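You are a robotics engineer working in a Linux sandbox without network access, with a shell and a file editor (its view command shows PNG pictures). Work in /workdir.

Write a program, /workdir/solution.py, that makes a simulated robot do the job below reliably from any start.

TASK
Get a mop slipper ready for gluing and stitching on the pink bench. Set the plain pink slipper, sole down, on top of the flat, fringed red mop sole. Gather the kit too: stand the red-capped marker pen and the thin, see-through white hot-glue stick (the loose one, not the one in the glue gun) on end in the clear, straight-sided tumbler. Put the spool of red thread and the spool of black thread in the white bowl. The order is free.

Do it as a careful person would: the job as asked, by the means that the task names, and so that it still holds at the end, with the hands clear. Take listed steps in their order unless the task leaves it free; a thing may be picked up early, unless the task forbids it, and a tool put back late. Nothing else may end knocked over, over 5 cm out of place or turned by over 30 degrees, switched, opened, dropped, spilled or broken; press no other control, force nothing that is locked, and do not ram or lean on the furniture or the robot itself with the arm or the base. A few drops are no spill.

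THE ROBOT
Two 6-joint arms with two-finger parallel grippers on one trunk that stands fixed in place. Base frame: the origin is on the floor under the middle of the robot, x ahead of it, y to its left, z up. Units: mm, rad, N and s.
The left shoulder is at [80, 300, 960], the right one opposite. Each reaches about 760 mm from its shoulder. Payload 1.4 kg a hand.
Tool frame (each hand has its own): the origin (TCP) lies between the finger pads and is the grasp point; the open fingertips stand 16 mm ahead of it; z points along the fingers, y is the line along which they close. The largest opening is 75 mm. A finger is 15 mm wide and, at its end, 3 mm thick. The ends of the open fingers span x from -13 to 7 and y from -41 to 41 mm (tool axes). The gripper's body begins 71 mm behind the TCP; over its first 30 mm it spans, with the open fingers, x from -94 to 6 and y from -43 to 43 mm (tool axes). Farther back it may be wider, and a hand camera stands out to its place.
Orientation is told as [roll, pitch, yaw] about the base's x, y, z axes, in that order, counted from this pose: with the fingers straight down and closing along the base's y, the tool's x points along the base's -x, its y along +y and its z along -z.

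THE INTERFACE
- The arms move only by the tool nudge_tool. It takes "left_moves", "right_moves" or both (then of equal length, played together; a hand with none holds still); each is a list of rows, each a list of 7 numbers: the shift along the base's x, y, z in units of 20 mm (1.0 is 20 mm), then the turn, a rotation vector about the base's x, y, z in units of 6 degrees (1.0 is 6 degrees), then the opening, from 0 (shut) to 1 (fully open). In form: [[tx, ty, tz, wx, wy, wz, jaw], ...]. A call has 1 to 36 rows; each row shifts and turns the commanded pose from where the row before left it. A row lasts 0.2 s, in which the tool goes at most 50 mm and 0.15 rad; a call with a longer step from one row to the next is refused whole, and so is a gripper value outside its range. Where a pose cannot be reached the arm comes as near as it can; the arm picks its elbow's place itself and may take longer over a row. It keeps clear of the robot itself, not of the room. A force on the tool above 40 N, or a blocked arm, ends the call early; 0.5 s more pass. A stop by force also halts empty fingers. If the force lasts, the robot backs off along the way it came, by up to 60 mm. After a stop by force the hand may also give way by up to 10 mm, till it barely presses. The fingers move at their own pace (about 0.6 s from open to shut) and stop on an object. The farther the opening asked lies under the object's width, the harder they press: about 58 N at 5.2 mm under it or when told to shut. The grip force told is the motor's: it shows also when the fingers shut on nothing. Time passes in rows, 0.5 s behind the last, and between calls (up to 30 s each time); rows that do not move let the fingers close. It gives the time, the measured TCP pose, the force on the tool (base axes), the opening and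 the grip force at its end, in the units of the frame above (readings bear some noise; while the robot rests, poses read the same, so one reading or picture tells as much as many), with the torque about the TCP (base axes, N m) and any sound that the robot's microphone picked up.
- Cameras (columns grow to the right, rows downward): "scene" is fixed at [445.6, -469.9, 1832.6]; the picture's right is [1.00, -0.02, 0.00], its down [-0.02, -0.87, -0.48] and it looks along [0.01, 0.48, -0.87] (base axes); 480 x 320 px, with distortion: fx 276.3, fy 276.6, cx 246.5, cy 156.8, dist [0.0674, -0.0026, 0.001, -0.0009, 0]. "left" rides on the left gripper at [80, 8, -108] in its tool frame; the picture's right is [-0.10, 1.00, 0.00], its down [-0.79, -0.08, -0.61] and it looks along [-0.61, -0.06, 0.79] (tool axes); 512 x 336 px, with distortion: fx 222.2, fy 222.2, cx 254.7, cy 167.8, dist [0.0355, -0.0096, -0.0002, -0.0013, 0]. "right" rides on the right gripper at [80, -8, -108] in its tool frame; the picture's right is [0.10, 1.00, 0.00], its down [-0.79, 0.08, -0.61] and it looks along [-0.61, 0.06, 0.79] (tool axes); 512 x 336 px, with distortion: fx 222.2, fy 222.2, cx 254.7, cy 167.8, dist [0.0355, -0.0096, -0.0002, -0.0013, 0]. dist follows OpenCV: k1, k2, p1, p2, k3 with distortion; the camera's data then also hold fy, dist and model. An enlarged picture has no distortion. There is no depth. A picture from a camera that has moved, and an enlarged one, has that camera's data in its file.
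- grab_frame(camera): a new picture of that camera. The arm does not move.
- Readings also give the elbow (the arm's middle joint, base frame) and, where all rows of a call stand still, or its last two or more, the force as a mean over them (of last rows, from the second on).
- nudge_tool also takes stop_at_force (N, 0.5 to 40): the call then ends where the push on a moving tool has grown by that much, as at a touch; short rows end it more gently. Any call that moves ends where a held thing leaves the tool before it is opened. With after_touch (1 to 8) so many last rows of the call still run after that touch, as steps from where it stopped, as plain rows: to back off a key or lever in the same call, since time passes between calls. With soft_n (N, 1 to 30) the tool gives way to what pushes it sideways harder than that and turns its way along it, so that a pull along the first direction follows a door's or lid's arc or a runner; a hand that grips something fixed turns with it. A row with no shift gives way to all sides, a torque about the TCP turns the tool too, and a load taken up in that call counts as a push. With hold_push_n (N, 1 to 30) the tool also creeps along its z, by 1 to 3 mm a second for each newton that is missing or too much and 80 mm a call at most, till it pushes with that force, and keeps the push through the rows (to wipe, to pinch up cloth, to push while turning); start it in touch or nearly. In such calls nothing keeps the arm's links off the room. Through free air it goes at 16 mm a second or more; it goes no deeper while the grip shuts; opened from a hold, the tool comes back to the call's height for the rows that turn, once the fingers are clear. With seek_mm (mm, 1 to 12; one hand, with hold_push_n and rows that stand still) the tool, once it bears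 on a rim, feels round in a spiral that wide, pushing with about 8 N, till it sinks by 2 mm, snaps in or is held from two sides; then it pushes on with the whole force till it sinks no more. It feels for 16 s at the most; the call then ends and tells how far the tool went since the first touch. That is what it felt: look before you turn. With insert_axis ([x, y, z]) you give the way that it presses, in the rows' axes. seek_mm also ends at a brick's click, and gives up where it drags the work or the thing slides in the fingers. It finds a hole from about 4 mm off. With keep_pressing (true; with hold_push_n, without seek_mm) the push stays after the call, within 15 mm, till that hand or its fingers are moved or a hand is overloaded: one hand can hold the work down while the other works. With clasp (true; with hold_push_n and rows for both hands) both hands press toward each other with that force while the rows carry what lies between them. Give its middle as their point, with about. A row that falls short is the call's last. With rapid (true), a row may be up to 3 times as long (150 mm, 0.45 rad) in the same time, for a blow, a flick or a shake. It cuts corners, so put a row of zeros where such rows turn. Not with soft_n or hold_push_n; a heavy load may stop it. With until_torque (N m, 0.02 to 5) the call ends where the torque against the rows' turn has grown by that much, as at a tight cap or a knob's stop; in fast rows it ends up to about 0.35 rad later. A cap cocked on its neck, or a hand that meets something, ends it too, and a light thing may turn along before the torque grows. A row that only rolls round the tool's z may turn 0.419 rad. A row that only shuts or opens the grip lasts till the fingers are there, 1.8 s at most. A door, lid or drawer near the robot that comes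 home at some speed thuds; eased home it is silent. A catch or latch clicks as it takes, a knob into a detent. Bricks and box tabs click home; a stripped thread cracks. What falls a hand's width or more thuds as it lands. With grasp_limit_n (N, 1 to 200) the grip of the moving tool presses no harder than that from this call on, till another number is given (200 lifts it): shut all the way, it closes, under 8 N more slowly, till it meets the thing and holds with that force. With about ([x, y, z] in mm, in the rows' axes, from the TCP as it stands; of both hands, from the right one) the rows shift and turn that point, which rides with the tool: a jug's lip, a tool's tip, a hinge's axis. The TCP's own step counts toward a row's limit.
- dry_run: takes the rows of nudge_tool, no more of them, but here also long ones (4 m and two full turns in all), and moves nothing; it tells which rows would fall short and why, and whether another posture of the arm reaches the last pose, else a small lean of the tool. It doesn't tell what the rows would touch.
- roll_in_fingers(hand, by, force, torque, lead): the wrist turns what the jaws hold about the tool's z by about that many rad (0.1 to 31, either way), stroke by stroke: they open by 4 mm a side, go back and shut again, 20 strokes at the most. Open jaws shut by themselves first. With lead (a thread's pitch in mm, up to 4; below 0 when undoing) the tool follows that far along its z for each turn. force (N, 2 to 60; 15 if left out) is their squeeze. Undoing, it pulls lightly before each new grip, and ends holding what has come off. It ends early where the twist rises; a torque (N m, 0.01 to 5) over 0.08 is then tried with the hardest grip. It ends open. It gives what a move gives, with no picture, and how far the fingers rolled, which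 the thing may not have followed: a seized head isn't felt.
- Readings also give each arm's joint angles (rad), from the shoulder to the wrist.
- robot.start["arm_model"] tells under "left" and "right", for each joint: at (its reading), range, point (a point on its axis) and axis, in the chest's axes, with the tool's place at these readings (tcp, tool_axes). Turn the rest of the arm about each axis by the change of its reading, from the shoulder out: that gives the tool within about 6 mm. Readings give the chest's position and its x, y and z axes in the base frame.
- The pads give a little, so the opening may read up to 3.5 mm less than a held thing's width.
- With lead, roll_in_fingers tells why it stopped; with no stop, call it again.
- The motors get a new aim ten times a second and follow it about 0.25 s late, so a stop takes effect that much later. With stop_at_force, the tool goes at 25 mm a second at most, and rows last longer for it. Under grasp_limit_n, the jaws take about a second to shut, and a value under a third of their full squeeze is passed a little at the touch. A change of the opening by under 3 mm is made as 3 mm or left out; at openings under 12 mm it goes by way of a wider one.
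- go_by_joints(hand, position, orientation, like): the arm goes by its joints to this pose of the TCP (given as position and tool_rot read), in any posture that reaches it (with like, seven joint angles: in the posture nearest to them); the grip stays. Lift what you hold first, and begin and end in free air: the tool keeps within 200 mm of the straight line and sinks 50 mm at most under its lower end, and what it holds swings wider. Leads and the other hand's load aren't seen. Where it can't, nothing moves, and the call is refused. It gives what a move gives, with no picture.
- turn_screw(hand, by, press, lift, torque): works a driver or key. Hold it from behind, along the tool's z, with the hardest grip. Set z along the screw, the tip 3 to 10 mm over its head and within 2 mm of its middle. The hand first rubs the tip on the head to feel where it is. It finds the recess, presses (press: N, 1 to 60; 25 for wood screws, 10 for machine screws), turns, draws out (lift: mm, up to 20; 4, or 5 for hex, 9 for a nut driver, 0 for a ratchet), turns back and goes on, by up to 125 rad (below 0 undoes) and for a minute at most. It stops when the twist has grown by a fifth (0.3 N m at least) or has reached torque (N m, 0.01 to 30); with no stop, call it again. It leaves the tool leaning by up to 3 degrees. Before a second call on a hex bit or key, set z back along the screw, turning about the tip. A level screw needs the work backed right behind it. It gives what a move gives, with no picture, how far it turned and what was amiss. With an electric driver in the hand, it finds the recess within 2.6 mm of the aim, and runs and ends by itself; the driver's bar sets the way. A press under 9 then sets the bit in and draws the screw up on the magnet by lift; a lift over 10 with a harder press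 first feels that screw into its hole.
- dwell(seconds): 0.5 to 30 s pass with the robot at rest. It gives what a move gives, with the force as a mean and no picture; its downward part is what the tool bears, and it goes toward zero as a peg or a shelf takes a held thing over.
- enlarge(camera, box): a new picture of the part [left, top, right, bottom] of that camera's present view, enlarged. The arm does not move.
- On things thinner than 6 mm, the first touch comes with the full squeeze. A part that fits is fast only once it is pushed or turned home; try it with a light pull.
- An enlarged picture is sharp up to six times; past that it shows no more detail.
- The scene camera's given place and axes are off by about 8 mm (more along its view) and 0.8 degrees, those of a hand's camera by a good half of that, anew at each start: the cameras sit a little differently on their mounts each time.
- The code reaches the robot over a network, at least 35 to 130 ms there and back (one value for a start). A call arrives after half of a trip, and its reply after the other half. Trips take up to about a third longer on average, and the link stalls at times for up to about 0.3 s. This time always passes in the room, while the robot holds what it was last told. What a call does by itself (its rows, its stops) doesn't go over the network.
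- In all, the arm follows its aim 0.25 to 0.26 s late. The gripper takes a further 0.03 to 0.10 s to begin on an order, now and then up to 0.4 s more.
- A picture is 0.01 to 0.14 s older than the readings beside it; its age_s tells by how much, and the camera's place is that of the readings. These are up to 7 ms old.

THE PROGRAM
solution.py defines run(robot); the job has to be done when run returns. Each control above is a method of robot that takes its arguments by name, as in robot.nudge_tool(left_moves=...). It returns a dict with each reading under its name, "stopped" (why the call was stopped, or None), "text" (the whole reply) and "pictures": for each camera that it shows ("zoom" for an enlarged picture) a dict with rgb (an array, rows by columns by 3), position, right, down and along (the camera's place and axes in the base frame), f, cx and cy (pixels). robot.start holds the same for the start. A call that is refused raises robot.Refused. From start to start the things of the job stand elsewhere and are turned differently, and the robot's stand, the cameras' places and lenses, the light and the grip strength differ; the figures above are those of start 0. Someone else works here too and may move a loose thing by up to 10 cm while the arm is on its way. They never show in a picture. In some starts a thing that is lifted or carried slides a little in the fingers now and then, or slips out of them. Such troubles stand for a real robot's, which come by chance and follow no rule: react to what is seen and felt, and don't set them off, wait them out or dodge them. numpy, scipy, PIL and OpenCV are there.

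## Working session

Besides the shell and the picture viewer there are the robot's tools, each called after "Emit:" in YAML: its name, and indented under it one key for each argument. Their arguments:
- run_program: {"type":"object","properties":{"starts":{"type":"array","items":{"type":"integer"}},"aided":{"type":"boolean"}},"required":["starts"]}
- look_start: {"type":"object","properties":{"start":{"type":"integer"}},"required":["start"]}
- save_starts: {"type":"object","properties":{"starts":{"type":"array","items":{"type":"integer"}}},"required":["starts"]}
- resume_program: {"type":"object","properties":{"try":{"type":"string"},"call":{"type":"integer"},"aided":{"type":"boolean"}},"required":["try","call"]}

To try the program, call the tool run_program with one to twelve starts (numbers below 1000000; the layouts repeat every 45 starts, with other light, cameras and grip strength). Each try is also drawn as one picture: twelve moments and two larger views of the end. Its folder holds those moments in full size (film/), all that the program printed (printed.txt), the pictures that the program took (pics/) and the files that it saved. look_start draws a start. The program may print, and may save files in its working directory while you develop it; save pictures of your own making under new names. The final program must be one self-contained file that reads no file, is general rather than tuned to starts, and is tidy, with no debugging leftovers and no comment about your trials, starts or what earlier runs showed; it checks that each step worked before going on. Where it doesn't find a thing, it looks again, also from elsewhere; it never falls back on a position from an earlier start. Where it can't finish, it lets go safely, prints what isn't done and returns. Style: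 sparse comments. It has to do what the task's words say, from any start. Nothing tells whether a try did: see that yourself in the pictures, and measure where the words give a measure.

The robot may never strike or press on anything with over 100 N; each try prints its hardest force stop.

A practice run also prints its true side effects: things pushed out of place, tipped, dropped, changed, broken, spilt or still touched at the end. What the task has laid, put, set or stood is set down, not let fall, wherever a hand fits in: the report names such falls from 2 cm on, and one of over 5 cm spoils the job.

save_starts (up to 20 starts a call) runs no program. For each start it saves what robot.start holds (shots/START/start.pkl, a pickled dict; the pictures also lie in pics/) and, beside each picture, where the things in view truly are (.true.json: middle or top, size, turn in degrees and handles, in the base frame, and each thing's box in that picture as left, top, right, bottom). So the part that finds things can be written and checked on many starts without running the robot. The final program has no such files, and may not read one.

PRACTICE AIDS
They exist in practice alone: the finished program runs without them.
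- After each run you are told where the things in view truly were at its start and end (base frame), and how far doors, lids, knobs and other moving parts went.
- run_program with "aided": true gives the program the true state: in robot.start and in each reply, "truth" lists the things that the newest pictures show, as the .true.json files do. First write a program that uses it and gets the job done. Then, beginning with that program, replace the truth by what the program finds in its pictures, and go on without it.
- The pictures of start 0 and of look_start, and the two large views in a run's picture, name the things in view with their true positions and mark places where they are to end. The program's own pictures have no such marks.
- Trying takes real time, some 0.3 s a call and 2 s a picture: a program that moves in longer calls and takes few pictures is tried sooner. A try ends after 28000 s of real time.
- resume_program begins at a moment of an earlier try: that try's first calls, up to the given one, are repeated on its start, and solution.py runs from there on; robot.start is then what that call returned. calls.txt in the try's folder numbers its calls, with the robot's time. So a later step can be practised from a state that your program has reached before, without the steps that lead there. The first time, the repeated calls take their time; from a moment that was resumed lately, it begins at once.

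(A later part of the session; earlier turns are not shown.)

```bash
cd /workdir && cat src/e_job.py
```

```text
# ---------------------------------------------------------------- the job

class Job:
    # Vantage points of the right hand (x, y, z, pitch, roll); the left hand's are mirrored.
    VANTAGES = [(400, -250, 995, 14, 0), (480, -170, 990, 27, 30), (490, -360, 990, 27, -35), (515, -250, 995, 14, 0)]
    FURTHER = [(450, -200, 1090, 25, 0), (480, -60, 990, 30, -20), (560, -250, 1000, 40, 60), (480, -450, 990, 30, 10),
               (330, -250, 990, 5, 0)]
    ENTRY = {'bowl': 66, 'tumbler': 115, 'mop sole': 45}

    def __init__(self, robot):
        self.robot = robot
        self.world = Map(robot.start)
        self.planner = Planner(self.world)
        self.arms = {hand: Arm(robot, hand, self.world) for hand in SIDE}
        self.items = [self.world.things[name] for name in GOALS]
        self.plain = {}

    def goal(self, thing):
        return self.world.things[GOALS[thing.name]]

    # ---- looking

    def view(self, camera, reply):
        view = View(next(iter(reply['pictures'].values())), camera)
        if camera in SIDE:
            view.joints = self.arms[camera].q
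        view.pose = self.world.eye(view, self.world.x)
        for arm in self.arms.values():
            if arm.held and camera in (arm.hand, 'scene'):
                view.paint(view.robot, apply(arm.tool @ arm.grip, arm.held.shape.cloud), 5, 254)
            if camera == arm.hand:
                for points, _ in gripper_parts(arm.gap)[:3]:
                    view.paint(view.robot, apply(arm.tool, points), 3, 255)
            elif camera == 'scene':
                for points, padding in gripper_parts(arm.gap):
                    view.paint(view.robot, apply(arm.tool, points), padding + 4, 255)
                joints = skeleton(arm.hand, arm.q)
                view.paint(view.robot, joints[:2], 55, 255)
                view.paint(view.robot, joints[1:], 55, 255)
                view.paint(view.robot, joints[2] - [[0], [75]] * jacobian(arm.hand, arm.q)[3:, 4], 45, 255)
        if camera not in self.plain:
            uv = view.project(grid(np.arange(520, 850, 15), np.arange(-450, 500, 15), (BENCH,)).T)
            uv = uv[view.inside(uv)]
            self.plain[camera] = np.median(view.sample(view.rgb, uv[view.sample(view.robot, uv) == 0]), 0)
        view.plain = self.plain[camera]
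        return view

    def snap(self, camera):
        return self.view(camera, self.robot.grab_frame(camera=camera))

    def zoom(self, point, width, height=35):
        """The scene camera's enlarged view round a point over the bench."""
        wide = View(self.robot.start['pictures']['scene'], 'scene')
        wide.pose = self.world.eye(wide, self.world.x)
        point = np.r_[point[:2], BENCH + height]
        half = max(40, width / 2 * wide.scale(point)) * np.array([1, 2 / 3])
        middle = np.clip(wide.project(point[None])[0], half, wide.size - half)
        return self.view('scene', self.robot.enlarge(camera='scene', box=np.r_[middle - half, middle + half].tolist()))

    def close_up(self, thing):
        return self.zoom(self.world.x[thing.slot], 640 if isinstance(thing.shape, Convex) else 480,
                         110 if thing.name == 'tumbler' else 35)

    def overview(self):
        return [self.zoom(np.array(p), 640) for p in product((540, 740), (-380, -120, 140, 410))]

    def locate(self, thing, views):
        """Searches round a thing's last place, and all over the bench once that has failed."""
        near = self.world.x[thing.slot].any() and (thing.searches < 2 or thing.stowed is not None)
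        support, shape, place = self.world.search(thing, views, 280 if near else np.inf)
        if support > thing.proof:
            self.world.put(thing, shape, place, 8)

    def review(self, views, *targets):
        """Takes pictures into the map and follows up things that have left their place.

        Gives the things that it has lost track of, each with the share of its place that was in view.
        """
        seen = [self.world.fuse(view) for view in views]
        astray = {}
        for thing in self.world.known():
            support, share = np.array([s.get(thing, (0, 0)) for s in seen]).T
            support, share = support @ share / max(share.sum(), 1e-6), share.sum()
            enough = .15 if share < .35 else .93 if thing in targets else min(.3 if targets else .5, thing.proof)
            if share < .15 or support > enough:
                continue
            better, shape, place = self.world.search(thing, views, 140 if support < .7 else 25)
            if better > max(thing.proof, support + .03):
                self.world.put(thing, shape, place, 6)
                for view in views:
                    self.world.fuse(view)
            elif support < min(.3, thing.proof / 2):
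                astray[thing] = share
        return astray

    def take_stock(self, views, *targets):
        for thing, share in self.review(views, *targets).items():
            thing.known = share < .6

    def look_around(self):
        views = self.overview()
        self.take_stock(views)
        for thing in self.world.things.values():
            if not thing.known and not thing.done and all(thing is not arm.held for arm in self.arms.values()):
                self.locate(thing, views)

    def vantage(self, arm, x, y, z, pitch, roll):
        point = np.array([x, -y * SIDE[arm.hand], z], float)
        T = pose(point, pointing(bearing(arm.hand, point), rad(pitch), -rad(roll) * SIDE[arm.hand]))
        self.travel(arm, T)
        return self.snap(arm.hand)

    def survey(self):
        for arm in self.arms.values():
            if arm.tool[2, 3] < BENCH + 120:
                arm.go(shifted(arm.tool, [-60, 0, 80]), 30)
            self.park(arm)
        self.snap('scene')
        views = self.overview()
        for thing in self.world.things.values():
            self.locate(thing, views)
        for view in views:
            self.world.fuse(view)
        for arm in self.arms.values():
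            views = [self.vantage(arm, *v) for v in self.VANTAGES]
            self.world.fuse_fingertips(views, arm.gap)
            self.take_stock(views)
            for thing in self.world.things.values():
                if not thing.known:
                    self.locate(thing, views)
            self.park(arm)
        self.world.find_front(self.snap('scene'))

    def find(self, thing):
        """Looks for a thing with the arms out of the way, and then from each hand."""
        thing.searches += 1
        self.look_around()
        for arm in sorted(self.arms.values(), key=lambda a: -SIDE[a.hand] * self.world.x[thing.slot][1]):
            for vantage in self.VANTAGES + self.FURTHER:
                if thing.known or thing.done:
                    break
                view = self.vantage(arm, *vantage)
                self.review([view])
                self.locate(thing, [view])
                thing.done = thing in self.items and self.world.in_place(thing, view)
            self.park(arm)
        if thing.stowed is not None and not thing.done:
            self.check(thing)

    def check(self, thing):
        """Sees whether a thing is where it belongs, or else where it is."""
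        if not thing.known and thing.stowed is None:
            self.look_around()
        goal = self.goal(thing)
        views = [self.close_up(goal)]
        if thing.known and norm((self.world.x[thing.slot] - self.world.x[goal.slot])[:2]) > 60:
            views.append(self.close_up(thing))
        self.take_stock(views, thing, goal)
        thing.done = self.world.in_place(thing, views[0], expected=thing.done or thing.searches > 0)

    # ---- handling

    def travel(self, arm, T):
        arm.follow(self.planner.route(arm, T))

    def park(self, arm):
        T = pose((235, 300 * SIDE[arm.hand], 975), pointing(0, 0))
        if norm(arm.tool[:3, 3] - T[:3, 3]) > 40:
            self.travel(arm, T)

    def rise(self, arm, height, pace=12):
        arm.go(self.planner.raised(arm.hand, arm.tool, height), pace)

    def look(self, arm, target):
        """Brings the target's place and a held pen's grip up to date."""
        views = [self.close_up(target)]
        if target.name != 'tumbler':
            views.insert(0, self.snap(arm.hand))
        for thing in self.review(views, target):
            # A doubt that a look from afar has once cleared up is put down to glare or a hidden view.
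            if not thing.doubted and norm(self.world.x[thing.slot][:2] - arm.tool[:2, 3]) < 250:
                thing.doubted = True
                raise Setback(f'the {thing.name} is not where it was')
        if target.name == 'tumbler' and arm.tool[2, 3] > BENCH + 190:
            support, grip = self.world.in_hand(arm.held, arm.tool, arm.grip, views[0])
            if support > .5:
                arm.grip = grip

    def last_look(self, arm, target, move):
        """The planned pose, corrected by a look from close by."""
        before = self.world.place(target)
        self.look(arm, target)
        after = self.world.place(target)
        if norm(after[:3, 3] - before[:3, 3]) > 10 or (after[:3, 0] @ before[:3, 0] < .98):
            raise Setback(f'the {target.name} has moved')
        return after @ inv(before) @ move.pose

    def approach(self, arm, target, plan, height):
        """Hovers over the planned pose until a fresh look at the target agrees with the plan."""
        move = None
        for attempt in range(5):
            self.planner.favoured = move and move.pose
            move = plan()
            self.planner.favoured = None
            if move is None:
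                raise Setback(f'no way to reach the {target.name}')
            hover = self.planner.raised(arm.hand, shifted(move.pose, height * (move.entry - Z)), height)
            twist = twist_between(arm.tool, hover)
            if not arm.held and arm.jaw != move.gap:
                arm.set_jaw(move.gap)
            if attempt and norm(twist[:3]) < 30 and norm(twist[3:]) < .25:
                arm.go(hover, within=2)
                return move
            self.travel(arm, hover)
            self.look(arm, target)
        raise Setback(f'the {target.name} does not keep its place')

    def take(self, arm, thing, aside):
        move = self.approach(arm, thing, lambda: self.planner.taking(arm.hand, thing, aside), 70)
        above = thing.shape.cloud[:, 2].max() + BENCH + 6 - apply(move.pose, 16 * Z)[0, 2]
        arm.go(self.planner.raised(arm.hand, move.pose, above), within=2)
        T = self.last_look(arm, thing, move)
        arm.go(self.planner.raised(arm.hand, T, above), within=1.2)
        if thing.name == 'glue stick':
            arm.go(shifted(T, -4 * Z), 6, touching=True)
        else:
            arm.go(T, 7, within=2, touching=True)
        grip, width = seated(thing.shape, inv(T) @ self.world.place(thing))
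        self.world.loosen(thing, 8)
        arm.shut()
        if abs(arm.gap - width + 1) > 4.5 if isinstance(thing.shape, Lathe) else arm.gap < 15:
            raise Setback(f'the fingers missed the {thing.name}')
        arm.held, arm.grip = thing, shifted(grip, (inv(arm.tool) @ T)[:3, 3] * [1, 0, 1])
        thing.known, thing.stowed = False, None

    def set_down(self, arm, thing, aside):
        def plan():
            return self.planner.setting(arm.hand, thing, arm.grip, aside)

        goal = self.goal(thing)
        if aside:
            move = plan()
            if move is None:
                raise Setback(f'no room for the {thing.name}')
            self.travel(arm, self.planner.raised(arm.hand, move.pose, 45))
        elif goal.known:
            move = self.approach(arm, goal, plan, self.ENTRY[goal.name])
        else:
            raise Setback(f'the {goal.name} is not to be seen')
        arm.go(shifted(move.pose, 12 * move.entry), 12, within=1.5)
        T = move.pose if aside else self.last_look(arm, goal, move)
        try:
            arm.go(T, 5, touching=True)
        except Setback:
            if not arm.held or norm(arm.tool[:3, 3] - T[:3, 3]) > 18:
                raise
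        self.let_go(arm, move.gap, None if aside else goal)

    def let_go(self, arm, gap, goal=None):
        thing, place, arm.held = arm.held, arm.tool @ arm.grip, None
        if goal is None:
            self.world.put(thing, thing.shape if thing.shape.lying else SHAPES[thing.name][0], place, 8)
        elif goal.name == 'mop sole':
            self.world.put(thing, SHAPES[thing.name][1], place, 8)
        else:
            thing.stowed = shifted(place, -self.world.place(goal)[:3, 3])
        arm.set_jaw(gap)
        self.rise(arm, 65)

    def deliver(self, arm, thing, aside):
        self.take(arm, thing, aside)
        taken, lifted = arm.tool, self.planner.raised(arm.hand, arm.tool, 45)
        for attempt in range(4):
            try:
                if norm(arm.tool[:3, 3] - taken[:3, 3]) < 30:
                    arm.go(lifted, 10)
                else:
                    self.rise(arm, max(20, lifted[2, 3] + 160 * (GOALS[thing.name] == 'tumbler') + 30 - arm.tool[2, 3]))
                    self.travel(arm, lifted)
                    self.look_around()
                return self.set_down(arm, thing, aside or attempt == 3)
            except Setback:
                if not arm.held:
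                    raise
        self.travel(arm, lifted)

    def draw(self, arm, thing):
        move = self.approach(arm, thing, lambda: self.planner.drawing(arm.hand, thing), 50)
        arm.go(self.planner.raised(arm.hand, move.pose, 18), within=2)
        pressed = shifted(self.last_look(arm, thing, move), -6 * Z)
        self.world.x[thing.slot][:2] += move.haul[:2]
        self.world.loosen(thing, 20)
        arm.follow(np.vstack([arm.line(arm.tool, pressed, 4), arm.line(pressed, shifted(pressed, move.haul), 4)]), True)
        self.rise(arm, 45)

    def withdraw(self, arm):
        """Lets go where the hand is, if it is down among the things, and parks."""
        for _ in range(3):
            try:
                if arm.held:
                    low = apply(arm.tool @ arm.grip, arm.held.shape.cloud)[:, 2].min()
                    arm.go(shifted(arm.tool, (BENCH - low) * Z), 7, touching=True)
                    self.let_go(arm, arm.opening)
                if arm.jaw == 0:
                    arm.set_jaw(arm.opening if arm.gap > 2 else 14)
                if arm.tool[2, 3] < BENCH + 80:
                    self.rise(arm, 50)
                return self.park(arm)
            except (Setback, self.robot.Refused):
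                continue

    def step(self):
        """Sees to one thing. False when nothing more can be done."""
        pending = [t for t in self.items if not t.done and t.tries < 7]
        wanted = [t for t in self.world.things.values() if t in pending or (pending and t not in self.items)]
        for thing in wanted:
            if not thing.known and not thing.done and not thing.searches:
                self.find(thing)
        choice = self.planner.choose([t for t in pending if t.known and self.goal(t).known])
        if choice is None:
            missing = [t for t in wanted if not t.known and not t.done and t.searches < 2]
            for thing in missing[:1]:
                self.find(thing)
            return bool(missing)
        hand, thing, means = choice
        arm = self.arms[hand]
        thing.tries += .5 if means == 'draw' else 1
        with suppress(Setback):
            if means == 'draw':
                self.draw(arm, thing)
            else:
                self.deliver(arm, thing, means == 'aside')
        self.withdraw(arm)
        self.check(thing)
        return True

    def still_holds(self):
        """Looks once more at all that was done."""
        done = [t for t in self.items if t.done]
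        for thing in done:
            self.check(thing)
        return all(t.done for t in done)

    def work(self):
        surveyed = False
        for _ in range(40):
            try:
                if not surveyed:
                    self.survey()
                    surveyed = True
                if not self.step() and self.still_holds():
                    break
            except (Setback, self.robot.Refused):
                for arm in self.arms.values():
                    self.withdraw(arm)


def run(robot):
    job = Job(robot)
    job.work()
    for thing in job.items:
        if not thing.done:
            print(f'Not done: the {thing.name} is not in its place ({GOALS[thing.name]}).')
```

```bash
cd /workdir && cat src/c_vision.py
```

```text
# ---------------------------------------------------------------- seeing

def gripper_parts(gap):
    """Corners and padding of the fingers, the body and the camera, in the tool's axes."""
    finger = np.array([(7, 0, 16), (-7, 0, 16), (7, 3, 16), (-7, 3, 16), (7, 0, -65), (7, 28, -65), (-66, 0, -65),
                       (-66, 12, -65)]) + gap / 2 * Y
    body = grid((-94, 7), (-48, 48), (-58, -90)).T
    return [(finger, 0), (finger * [1, -1, 1], 0), (body, 0), (grid((-43.,), (0,), (-100, -190)).T, 38),
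            (np.array([(0., 0, -112), (80, 0, -108)]), 22)]


def camera_pose(picture):
    return pose(picture['position'], np.array([picture['right'], picture['down'], picture['along']]).T)


class View:
    """One picture, with the best knowledge of where it was taken from."""

    def __init__(self, picture, camera):
        self.camera, self.rgb = camera, np.float32(picture['rgb'])
        self.told = self.pose = camera_pose(picture)
        self.f = np.array([picture['f'], picture.get('fy', picture['f'])])
        self.centre = np.array([picture['cx'], picture['cy']])
        self.dist = np.array(picture.get('dist', np.zeros(5)), float)
        self.size = np.array(self.rgb.shape[1::-1])
        self.plain = self.joints = None
        self.robot = np.zeros(self.rgb.shape[:2], np.uint8)
        self.slopes = {}

    def pixels(self, local):
        depth = local[..., 2:]
        xy = np.where(depth > 10, local[..., :2] / np.maximum(depth, 10), 9)
        if self.dist.any():
            k1, k2, p1, p2, _ = self.dist
            x, y = xy[..., 0], xy[..., 1]
            r2 = np.minimum(x * x + y * y, 2.5)
            xy = xy * (1 + k1 * r2 + k2 * r2 * r2 + 2 * p1 * y + 2 * p2 * x)[..., None] + r2[..., None] * [p2, p1]
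        return xy * self.f + self.centre

    def project(self, points, T=None):
        T = self.pose if T is None else T
        return self.pixels((points - T[..., None, :3, 3]) @ T[..., :3, :3])

    def scale(self, point):
        return self.f[0] / max((point - self.pose[:3, 3]) @ self.pose[:3, 2], 50)

    def inside(self, uv):
        return ((uv > 3) & (uv < self.size - 4)).all(-1)

    @staticmethod
    def sample(image, uv):
        if not uv.size:
            return np.zeros(uv.shape[:-1] + image.shape[2:], image.dtype)
        maps = np.float32(uv).reshape(-1, uv.shape[-2], 2)
        values = cv2.remap(image, maps, None, cv2.INTER_LINEAR, borderMode=cv2.BORDER_CONSTANT)
        return values.reshape(uv.shape[:-1] + image.shape[2:])

    def paint(self, image, points, padding, value):
        ahead = points[(points - self.pose[:3, 3]) @ self.pose[:3, 2] > 12]
        if len(ahead):
            hull = cv2.convexHull(np.int32(self.project(ahead).clip(-3000, 3000)))
            cv2.fillConvexPoly(image, hull, value)
            cv2.polylines(image, [hull], True, value, int(2 * padding * self.scale(ahead.mean(0))) + 3)

    def edges(self, shape, T):
        """The edge points of a shape: their places, pixels, normals in the picture and colour steps."""
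        eye = apply(inv(T), self.pose[:3, 3])[0]
        points, tangents, weights = shape.edges(eye)
        points = apply(T, points)
        uv = self.project(points)
        along = unit(self.project(points + .2 * tangents @ T[:3, :3].T) - uv)
        steep = not shape.steepness or eye[2] - shape.height > shape.steepness * norm(eye[:2])
        lit = steep & (points[:, 2] > BENCH + shape.shadow)
        return points[lit], uv[lit], along[lit, ::-1] * [1, -1], weights[lit]

    def shows(self, points, uv, cover):
        against_bench = unit(self.pose[:3, 3] - points)[:, 2] > .15
        return self.inside(uv) & against_bench & (self.sample(cover, uv) <= np.clip(points[:, 2] - BENCH, 0, 250))

    def response(self, uv, normals, weights, blur):
        """The share of the expected colour step that is found across each edge point."""
        blur = round(max(blur, .8) * 2.5) / 2.5
        if blur not in self.slopes:
            smooth = cv2.GaussianBlur(self.rgb, (0, 0), blur) / self.plain
            gain = np.sqrt(2 * np.pi * (blur ** 2 + 1)) / 8
            self.slopes = dict(list(self.slopes.items())[-1:])
            self.slopes[blur] = [cv2.Sobel(smooth, -1, dx, 1 - dx, scale=gain) for dx in (1, 0)]
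        return sum(np.einsum('...kc,kc->...k', self.sample(slope, uv), np.float32(weights * normals[:, [i]]))
                   for i, slope in enumerate(self.slopes[blur]))

    def outline(self, shape, T, cover):
        """The edge points of a shape that this view should show, and how many it has in all."""
        points, uv, normals, weights = self.edges(shape, T)
        shown = self.shows(points, uv, cover)
        return points[shown], uv[shown], normals[shown], weights[shown], len(points)

    def support(self, shape, T, cover, blur=0):
        """How well the picture bears out a pose, and the share of the outline that it shows."""
        points, uv, normals, weights, count = self.outline(shape, T, cover)
        if len(points) < 4:
            return 0.0, 0.0
        found = self.response(uv, normals, weights, max(blur, 1.5 * shape.rough) * self.scale(T[:3, 3]))
        return agreement(found).mean(), len(points) / count

    def match(self, shape, T, cover, window):
        """Nearest true edges: model points, pixels per mm of motion, offsets in pixels, and their spread."""
        points, uv, normals, weights, _ = self.outline(shape, T, cover)
        if len(points) < 4:
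            return np.zeros((0, 3)), np.zeros((0, 3)), np.zeros(0), np.zeros(0)
        rough = shape.rough * self.scale(T[:3, 3])
        window = window + rough
        offsets = np.linspace(-window, window, 21)
        found = self.response(uv + offsets[:, None, None] * normals, normals, weights, max(rough, window / 5))
        peak = (found[1:-1] >= found[:-2]) & (found[1:-1] > found[2:])
        best = 1 + np.argmax(peak * np.minimum(found, 1.2)[1:-1] * np.exp(-(offsets[1:-1, None] / window) ** 2), 0)
        a, b, c = (found[best + k, np.arange(len(uv))] for k in (-1, 0, 1))
        offset = offsets[best] + window / 20 * (a - c) / np.minimum(a - 2 * b + c, -1e-6)
        slope = np.stack([((self.project(points + axis) - uv) * normals).sum(1) for axis in np.eye(3)], 1)
        good = (b > .25) & (b >= a) & (b > c)
        return points[good], slope[good], offset[good], np.hypot(.5, rough) / np.minimum(b[good] / .6, 1)

    def guesses(self, shape, spots, cover, count=3):
        """The (x, y, yaw) among the spots at which the shape fits the picture best."""
        middle = spots + Z * shape.cloud[:, 2].mean()
        spots = spots[self.inside(self.project(middle))]
        if shape.seed and len(spots):
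            height, colour = shape.seed
            tinted = (cv2.GaussianBlur(self.rgb, (0, 0), 1) / self.plain - PLAIN) @ contrast(colour, PLAIN) > .3
            column, row = np.int32(self.project(spots + height * Z).round().clip(0, self.size - 1)).T
            spots = spots[(tinted | ((cover > height) & (cover < 254)))[row, column]]
        found = []
        blocks = (spots[:, :2] // (.25 * (self.pose[2, 3] - BENCH) + 30)) @ [1, 100]
        for block in np.unique(blocks):
            some = spots[blocks == block]
            middle = some.mean(0)
            moves = np.float32((some - middle) @ self.pose[:3, :3])[:, None]
            scores = np.zeros((len(shape.yaws), len(some)))
            for k, yaw in enumerate(shape.yaws):
                points, _, normals, weights = self.edges(shape, pose(middle, turn(Z, yaw)))
                if len(points) < 8:
                    continue
                uv = self.pixels(np.float32(apply(inv(self.pose), points)) + moves)
                shown = self.shows(points, uv, cover)
                votes = agreement(self.response(uv, normals, weights, .45 * shape.step * self.scale(middle)))
                scores[k] = (votes * shown).sum(1) / (.7 * shown.sum(1) + .3 * len(points))
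            found.append(np.c_[scores.max(0), some[:, :2], shape.yaws[scores.argmax(0)]])
        found = np.vstack(found + [np.zeros((0, 4))])
        best = []
        while len(found) and len(best) < count:
            best.append(found[found[:, 0].argmax()])
            found = found[norm(found[:, 1:3] - best[-1][1:3], axis=1) > 4 * shape.step]
        return [b for b in best if b[0] > .25]


def agreement(response):
    return np.clip(response / .55, -1, 1) * np.clip(2.2 - .4 * np.abs(response), .3, 1)


def fingertip(bright, near):
    """The pixel at the top of the dark finger in a window round the expected one."""
    corner = np.int32(near) - 26
    window = cv2.resize(bright[corner[1]:corner[1] + 70, corner[0]:corner[0] + 52], None, fx=4, fy=4,
                        interpolation=cv2.INTER_CUBIC)
    level = np.percentile(window, [5, 60]) @ [.7, .3]
    for _ in range(2):
        dark = cv2.morphologyEx(np.uint8(window < level), cv2.MORPH_OPEN, np.ones((5, 5)))
        count, labels, stats, _ = cv2.connectedComponentsWithStats(dark)
        if count < 2:
            return near + 100
        rows, columns = np.nonzero(labels == 1 + stats[1:, cv2.CC_STAT_AREA].argmax())
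        top = rows.min()
        middle = int(columns[rows < top + 10].mean())
        behind = window[max(0, top - 14):max(1, top - 6), max(0, middle - 10):middle + 10]
        level = (np.median(behind) + np.median(window[rows, columns][rows < top + 50])) / 2
    return corner + (np.c_[columns, rows][rows < top + 12].mean(0) + .5) / 4 - .5


def robust_step(J, offset, spread, information, deviation, window):
    """One Gauss-Newton step against a Gaussian prior, with stray edges weighed down."""
    step = np.zeros(len(deviation))
    for width in (window, window / 2, window / 4):
        weight = 1 / (1 + ((offset - J @ step) / np.maximum(spread, width)) ** 2) / (2.5 * spread) ** 2
        H = information + J.T @ (J * weight[:, None])
        step = np.linalg.solve(H, J.T @ (weight * offset) - information @ deviation)
    return step, H


def twist_rows(points, slope, pivot):
    return np.c_[slope, np.cross(points - pivot, slope)]


def polish(shape, T, freedom, views, covers, pivot=None):
    """Refines a pose within some twists (columns, one spread each). Gives its support and the pose."""
    pivot = T[:3, 3] if pivot is None else pivot
    deviation, now = np.zeros(freedom.shape[1]), T
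    for window in (1.5 * shape.step, shape.step, 2, 1.5):
        matches = [v.match(shape, now, c, max(2, window * v.scale(pivot))) for v, c in zip(views, covers)]
        points, slope, offset, spread = map(np.concatenate, zip(*matches))
        J = twist_rows(points, slope, pivot) @ freedom
        deviation += robust_step(J, offset, spread, np.eye(len(deviation)), deviation, window)[0]
        twist = freedom @ deviation
        now = shifted(about(T, pivot, turn(twist[3:])), twist[:3])
    support, share = np.array([v.support(shape, now, c) for v, c in zip(views, covers)]).T
    return support @ share / max(share.sum() + .12, .6), now


class Thing:
    def __init__(self, name, slot):
        self.name, self.slot, self.shape = name, slice(slot, slot + 3), SHAPES[name][0]
        self.proof = {'glue stick': .68, 'tumbler': .36}.get(name, .55)     # the support that a sighting needs
        self.known = False      # it lies in the open and its place is in the map
        self.stowed = None      # its pose in the bowl or the tumbler, from the middle of that vessel
        self.done = self.doubted = False
        self.tries = self.searches = 0


class Map:
    """One Kalman filter over the places of the things and the errors of the cameras and arms."""
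    SLOTS = {'scene': slice(0, 6), 'left': slice(6, 24), 'right': slice(24, 42)}
    # Per arm: six joint offsets, three more that show only at full stretch, a shift, and the camera's twist on its mount.
    ARM_SPREAD = np.r_[rad([.4, .2, .15, 3, 2, 2.6, 1.3, .7, .7]), 1, 1, 1, 4.5, 4.5, 4.5, rad([.4, .4, .4])]
    JITTER = {'scene': np.r_[.1, .1, .1, rad([.01] * 3)], 'hand': np.r_[1.2, 1.2, 1.2, rad([.3] * 3)]}
    UNKNOWN = np.array([15, 15, .3])

    def __init__(self, start):
        self.things = {name: Thing(name, 42 + 3 * k) for k, name in enumerate(SHAPES)}
        self.x = np.zeros(42 + 3 * len(SHAPES))
        for hand, side in SIDE.items():
            self.x[self.SLOTS[hand]][6:9] = rad([.7 * side, 1.0, -.2])
        self.P = np.diag(np.r_[9, 9, 13, rad([.7] * 3), self.ARM_SPREAD, self.ARM_SPREAD,
                               np.tile(self.UNKNOWN, len(SHAPES))] ** 2)
        self.mount = {h: inv(read_pose(start, h)) @ camera_pose(start['pictures'][h]) for h in SIDE}
        self.home = {h: ik(h, read_pose(start, h))[0] for h in SIDE}
        self.front = 420.0      # the bench's near edge

    def known(self, but=()):
        return [t for t in self.things.values() if t.known and t not in but]

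    def place(self, thing, x=None):
        return on_bench(*(self.x if x is None else x)[thing.slot])

    def contents(self, vessel):
        clouds = [apply(t.stowed, t.shape.cloud) for t in self.things.values()
                  if t.stowed is not None and GOALS[t.name] == vessel.name]
        return np.vstack(clouds + [np.zeros((0, 3))]) + self.place(vessel)[:3, 3]

    def put(self, thing, shape, place, spread):
        thing.shape, thing.known, thing.searches = shape, True, 0
        thing.doubted &= norm(place[:2, 3] - self.x[thing.slot][:2]) < 15
        self.x[thing.slot] = *place[:2, 3], np.arctan2(place[1, 0], place[0, 0])
        self.P[thing.slot, :] = self.P[:, thing.slot] = 0
        self.loosen(thing, spread)

    def loosen(self, thing, mm):
        self.P[thing.slot, thing.slot] += np.diag([mm, mm, mm / 60]) ** 2

    def offsets(self, hand, q, x):
        """The true joint angles less their readings q. The TCP's error is evened out as far as the posture allows."""
        error, home = x[self.SLOTS[hand]], self.home[hand]
        fixed, hidden = error[:6], np.r_[error[6:9], 0, 0, 0]
        at = fk(hand, np.array([home, home + fixed]))[:, :3, 3]
        J = jacobian(hand, q + fixed + hidden) * np.repeat([1, 750], 3)[:, None]
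        Jt = np.swapaxes(J, -1, -2)
        evened = np.linalg.solve(Jt @ J + 160 * np.eye(6), Jt[..., :3] @ (at[0] - at[1] + error[9:12])[:, None])[..., 0]
        evened = (evened - hidden) * .17 / np.maximum(norm(evened - hidden, axis=-1, keepdims=True), .17)
        return fixed + hidden + evened + sag(q) - sag(home)

    def tool(self, hand, q, x=None):
        """Where the fingers truly are when the joints read q."""
        return fk(hand, q + self.offsets(hand, q, self.x if x is None else x))

    def joints(self, hand, T, rounds=4):
        """The readings at which the fingers truly are at T, and the reach left over in mm."""
        true, spare = ik(hand, T)
        q = true - self.x[self.SLOTS[hand]][:6]
        for _ in range(rounds):
            q = true - self.offsets(hand, bent(q, .12), self.x)
        return bent(q, .03), np.minimum(spare, 64 * q[..., 2] * np.abs(q[..., 2]))

    def eye(self, view, x):
        error = x[self.SLOTS[view.camera]]
        if view.camera == 'scene':
            return twisted(view.told, error)
        return self.tool(view.camera, view.joints, x) @ twisted(self.mount[view.camera], error[12:])

    def eye_slopes(self, view, x):
        A, T = np.zeros((6, len(x))), self.eye(view, x)
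        for k in range(len(x))[self.SLOTS[view.camera]]:
            A[:, k] = twist_between(T, self.eye(view, x + 1e-4 * (np.arange(len(x)) == k))) / 1e-4
        return A

    def cover(self, view, but, x=None):
        """Per pixel, the height of the tallest thing that may hide what lies there."""
        cover = np.zeros_like(view.robot)
        for thing in sorted(self.known([but]), key=lambda t: t.shape.cloud[:, 2].max()):
            cloud = thing.shape.cloud
            view.paint(cover, apply(self.place(thing, x), cloud), 1, int(cloud[:, 2].max()))
        return np.maximum(cover, view.robot)

    def rough_turns(self, view, covariance):
        """Twists of a poorly known camera that bring the outlines near their edges."""
        blank = np.zeros_like(view.robot)
        parts = [view.outline(t.shape, self.place(t), blank) for t in self.known()]
        points, _, normals, weights = (np.concatenate(p) for p in list(zip(*parts))[:4])
        if len(points) < 20:
            return [np.zeros(6)]
        rng = np.random.default_rng(0)

        def scores(twists, blur):
            uv = view.project(points, twisted(view.pose, twists))
            return (agreement(view.response(uv, normals, weights, blur)) * (view.sample(view.robot, uv) == 0)).sum(1)

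        twists = rng.multivariate_normal(np.zeros(6), 1.5 * covariance, 2500)
        twists = twists[np.argsort(-scores(twists, 4))[:24]]
        for share, blur in ((.25, 3), (.12, 2), (.06, 2)):
            tries = twists[:, None] + share * rng.multivariate_normal(np.zeros(6), covariance, (len(twists), 60))
            found = scores(tries.reshape(-1, 6), blur).reshape(len(twists), -1)
            twists = tries[np.arange(len(twists)), found.argmax(1)][np.argsort(-found.max(1))[:len(twists) // 2]]
        return twists

    def adjust(self, view, things, covariance, start, windows):
        n = len(self.x)
        information, deviation = np.linalg.inv(covariance), start
        A = np.c_[self.eye_slopes(view, self.x), np.eye(6)]
        H, covers = information, None
        for window in windows + (None,):
            x = self.x + deviation[:n]
            view.pose = twisted(self.eye(view, x), deviation[n:])
            covers = covers or {t: self.cover(view, t, x) for t in things}
            if window is None or not things:
                break
            rows = []
            for thing in things:
                T = self.place(thing, x)
                points, slope, offset, spread = view.match(thing.shape, T, covers[thing], window)
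                J = -twist_rows(points, slope, view.pose[:3, 3]) @ A
                J[:, thing.slot] = twist_rows(points, slope, T[:3, 3])[:, [0, 1, 5]] * [1, 1, len(thing.shape.yaws) > 1]
                rows.append((J, offset, spread))
            step, H = robust_step(*map(np.concatenate, zip(*rows)), information, deviation, window)
            deviation = deviation + step
        return deviation, H, {t: view.support(t.shape, self.place(t, x), covers[t]) for t in things}

    def fuse(self, view):
        """Takes a picture into the map. Gives each known thing's support and shown share."""
        n = len(self.x)
        for thing in self.known():
            self.loosen(thing, .3)
        covariance = np.zeros((n + 6, n + 6))
        covariance[:n, :n] = self.P
        covariance[n:, n:] = np.diag(self.JITTER['scene' if view.camera == 'scene' else 'hand'] ** 2)
        view.pose = self.eye(view, self.x)
        A = np.c_[self.eye_slopes(view, self.x), np.eye(6)]
        doubt = A @ covariance @ A.T
        starts = [np.zeros(n + 6)]
        if view.camera != 'scene' and np.sqrt(np.diag(doubt) @ np.repeat([1, 400 ** 2], 3)) > 10 and self.known():
            starts = [covariance @ A.T @ np.linalg.solve(doubt, twist) for twist in self.rough_turns(view, doubt)]
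        fits = [self.adjust(view, self.known(), covariance, start, (8, 5, 3, 2)) for start in starts]
        deviation, _, seen = max(fits, key=lambda fit: sum(s * share for s, share in fit[2].values()))
        good = [t for t, (support, share) in seen.items() if support > min(.5, t.proof) and share > .2]
        deviation, H, better = self.adjust(view, good, covariance, deviation * bool(good), (3, 2, 2))
        self.x = self.x + deviation[:n]
        self.P = np.linalg.inv(H)[:n, :n]
        return {**seen, **better}

    def fuse_fingertips(self, views, gap):
        """Fixes a hand camera's place on its mount by where the open fingertips show."""
        view = views[0]
        slots = np.arange(len(self.x))[self.SLOTS[view.camera]][12:]
        tips = np.array([(3.9, side * (gap / 2 + 1.75), 13.4) for side in (-1, 1)])

        def expected(twist):
            return view.project(tips, twisted(self.mount[view.camera], twist)).ravel()

        bright = np.max([v.rgb.max(2) for v in views], 0)
        now = expected(self.x[slots])
        miss = np.concatenate([fingertip(bright, uv) for uv in now.reshape(2, 2)]) - now
        H = np.zeros((4, len(self.x)))
        H[:, slots] = np.array([(expected(self.x[slots] + 1e-4 * e) - now) / 1e-4 for e in np.eye(6)]).T
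        S = np.linalg.inv(H @ self.P @ H.T + .6 ** 2 * np.eye(4))
        if miss @ S @ miss < 25:
            gain = self.P @ H.T @ S
            self.x, self.P = self.x + gain @ miss, self.P - gain @ H @ self.P
        return miss @ S @ miss < 25

    def find_front(self, view):
        """Finds the bench's near edge, where the picture brightens most along x."""
        xs = np.arange(420, 540, 2)
        uv = view.project(grid(xs, np.arange(-450, 500, 15), (BENCH,)).T.reshape(len(xs), -1, 3))
        light = np.median(view.sample(view.rgb[..., 0], uv), 1)
        self.front = xs[np.argmax(light[6:] - light[:-6]) + 3]

    def overlaps(self, thing, shape, place):
        cloud = apply(on_bench(*place), shape.cloud[::3])
        for other in self.known([thing]):
            if {thing.name, other.name} == {'slipper', 'mop sole'}:
                continue
            low = other.shape.cloud[other.shape.cloud[:, 2] < cloud[:, 2].max() - BENCH + other.shape.rest + 8]
            hull = cv2.convexHull(np.float32(apply(self.place(other), low)[:, :2]))
            if np.mean([cv2.pointPolygonTest(hull, tuple(p), True) > 2 for p in cloud[:, :2]]) > .25:
                return True
        return False

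    def search(self, thing, views, within):
        """The best (support, shape, place) for a thing within some distance of its last place."""
        covers = [self.cover(view, thing) for view in views]
        best = (0.0, None, None)
        for shape in SHAPES[thing.name]:
            spots = grid(np.arange(self.front - 4, 860, shape.step), np.arange(-570, 640, shape.step), (BENCH,)).T
            spots = spots[norm(spots[:, :2] - self.x[thing.slot][:2], axis=1) < within]
            if thing.name == 'slipper':
                mop = self.things['mop sole']
                spots = spots[(mop.known & (norm(spots[:, :2] - self.x[mop.slot][:2], axis=1) < 75)) == bool(shape.rest)]
            guesses = [g for view, cover in zip(views, covers) for g in view.guesses(shape, spots, cover)]
            guesses = [g for g in sorted(guesses, key=lambda g: -g[0]) if not self.overlaps(thing, shape, g[1:])]
            guesses = [g[1:] for g in guesses[:4]]
            if isinstance(shape, Convex):
                guesses += [g + np.pi * Z for g in guesses[:1]]
            freedom = np.eye(6)[:, [0, 1, 5]] * self.UNKNOWN * [1, 1, len(shape.yaws) > 1]
            for guess in guesses:
                support, place = polish(shape, on_bench(*guess), freedom, views, covers)
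                if support > best[0]:
                    best = (support, shape, place)
        return best

    def in_hand(self, thing, tool, grip, view):
        """The support and grip of a held pen, which may have pivoted or slid between the pads."""
        pivot = apply(tool, 8 * Z)[0]
        freedom = np.c_[np.eye(6)[:, :3] * 3, np.r_[0, 0, 0, tool[:3, 1] * rad(4)], np.r_[0, 0, 0, tool[:3, 2] * rad(1)]]
        cover = view.robot * (view.robot == 255)
        fits = []
        for angle in rad(np.arange(-80, 81, 4)):
            T = about(tool @ grip, pivot, turn(tool[:3, 1], angle))
            support, T = polish(ON_END[thing.name], T, freedom, [view], [cover], pivot)
            fits.append((support - .15 * abs(angle), inv(tool) @ T))
        return max(fits, key=lambda fit: fit[0])

    def in_tumbler(self, thing, view):
        """The support and pose of a pen that stands in the tumbler."""
        shape, centre = ON_END[thing.name], self.place(self.things['tumbler'])[:3, 3]
        # The rim and the walls are left out, and so is the marker's lower half, which reflections hide.
        cover = np.maximum(view.robot, 60 * (thing.name == 'marker'))
        rim = view.project(arc(110, 34.5, 0, np.pi, PLAIN, SMOKY)[0] + centre)
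        walls = cv2.convexHull(np.int32(view.project(self.things['tumbler'].shape.cloud + centre).round()))
        for line, width in ((np.int32(rim.round()), 5), (walls, 9)):
            cv2.polylines(cover, [line], True, 255, int(width * view.scale(centre)) + 1)
        spots = np.vstack([r * turn(Z, np.arange(n) * 2 * np.pi / n) @ X for r, n in ((0, 1), (.5, 7), (1, 20))])
        poses = []
        for foot, top in product(spots * (30 - shape.radius) + 9 * Z, spots * (33 - shape.radius) + 100 * Z):
            up = unit(top - foot)
            for way in (1, -1)[:1 + (len(shape.sections) > 1)]:
                poses.append(pose(centre + foot + shape.half * up, aligned(X, way * up)) @ pose(-shape.radius * Z))

        def extent(T):
            return np.sqrt(norm(np.diff(view.project(apply(T, np.array([X, -X]))), axis=0)))

        poses.sort(key=lambda T: -np.prod(view.support(shape, T, cover, 2)) * extent(T))
        fits = [polish(shape, T, np.diag([3, 3, 1, .04, .04, .04]), [view], [cover]) for T in poses[:8]]
        return max(fits, key=lambda fit: fit[0] * extent(fit[1]))

    def in_bowl(self, thing, view):
        """The support and pose of a spool in the bowl, by the patch of its thread's colour."""
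        spots = grid(np.arange(-56, 57, 1.5), np.arange(-56, 57, 1.5), (25,)).T
        spots = spots[norm(spots[:, :2], axis=1) < 56] + self.place(self.things['bowl'])[:3, 3]
        uv = view.project(spots)
        tint = view.sample(view.rgb / view.plain, uv) + 1e-3
        redness, light = tint[:, 0] / tint[:, 1:].mean(1), tint.max(1) / np.median(tint.max(1))
        like = redness > 1.22 if thing.name == 'red spool' else (redness < .9) & (light < .42)
        found = spots[like & view.shows(spots, uv, view.robot)]
        return min(len(found) / 110, 1), pose(np.median(found if len(found) else spots, 0) - 17 * Z)

    def in_place(self, thing, view, expected=False):
        """Whether a thing is seen where it belongs; a glimpse will do where it is expected."""
        goal = self.things[GOALS[thing.name]]
        if goal.name == 'mop sole':
            T = inv(self.place(goal)) @ self.place(thing)
            return goal.known and thing.known and norm(T[:2, 3]) < 25 and abs(T[1, 0]) < .2
        if thing.known or not goal.known:
            return False
        support, T = (self.in_bowl if goal.name == 'bowl' else self.in_tumbler)(thing, view)
        if support < (.65 if thing.stowed is None else .15 if expected else .42):
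            return False
        thing.stowed = shifted(T, -self.place(goal)[:3, 3])
        return True
```

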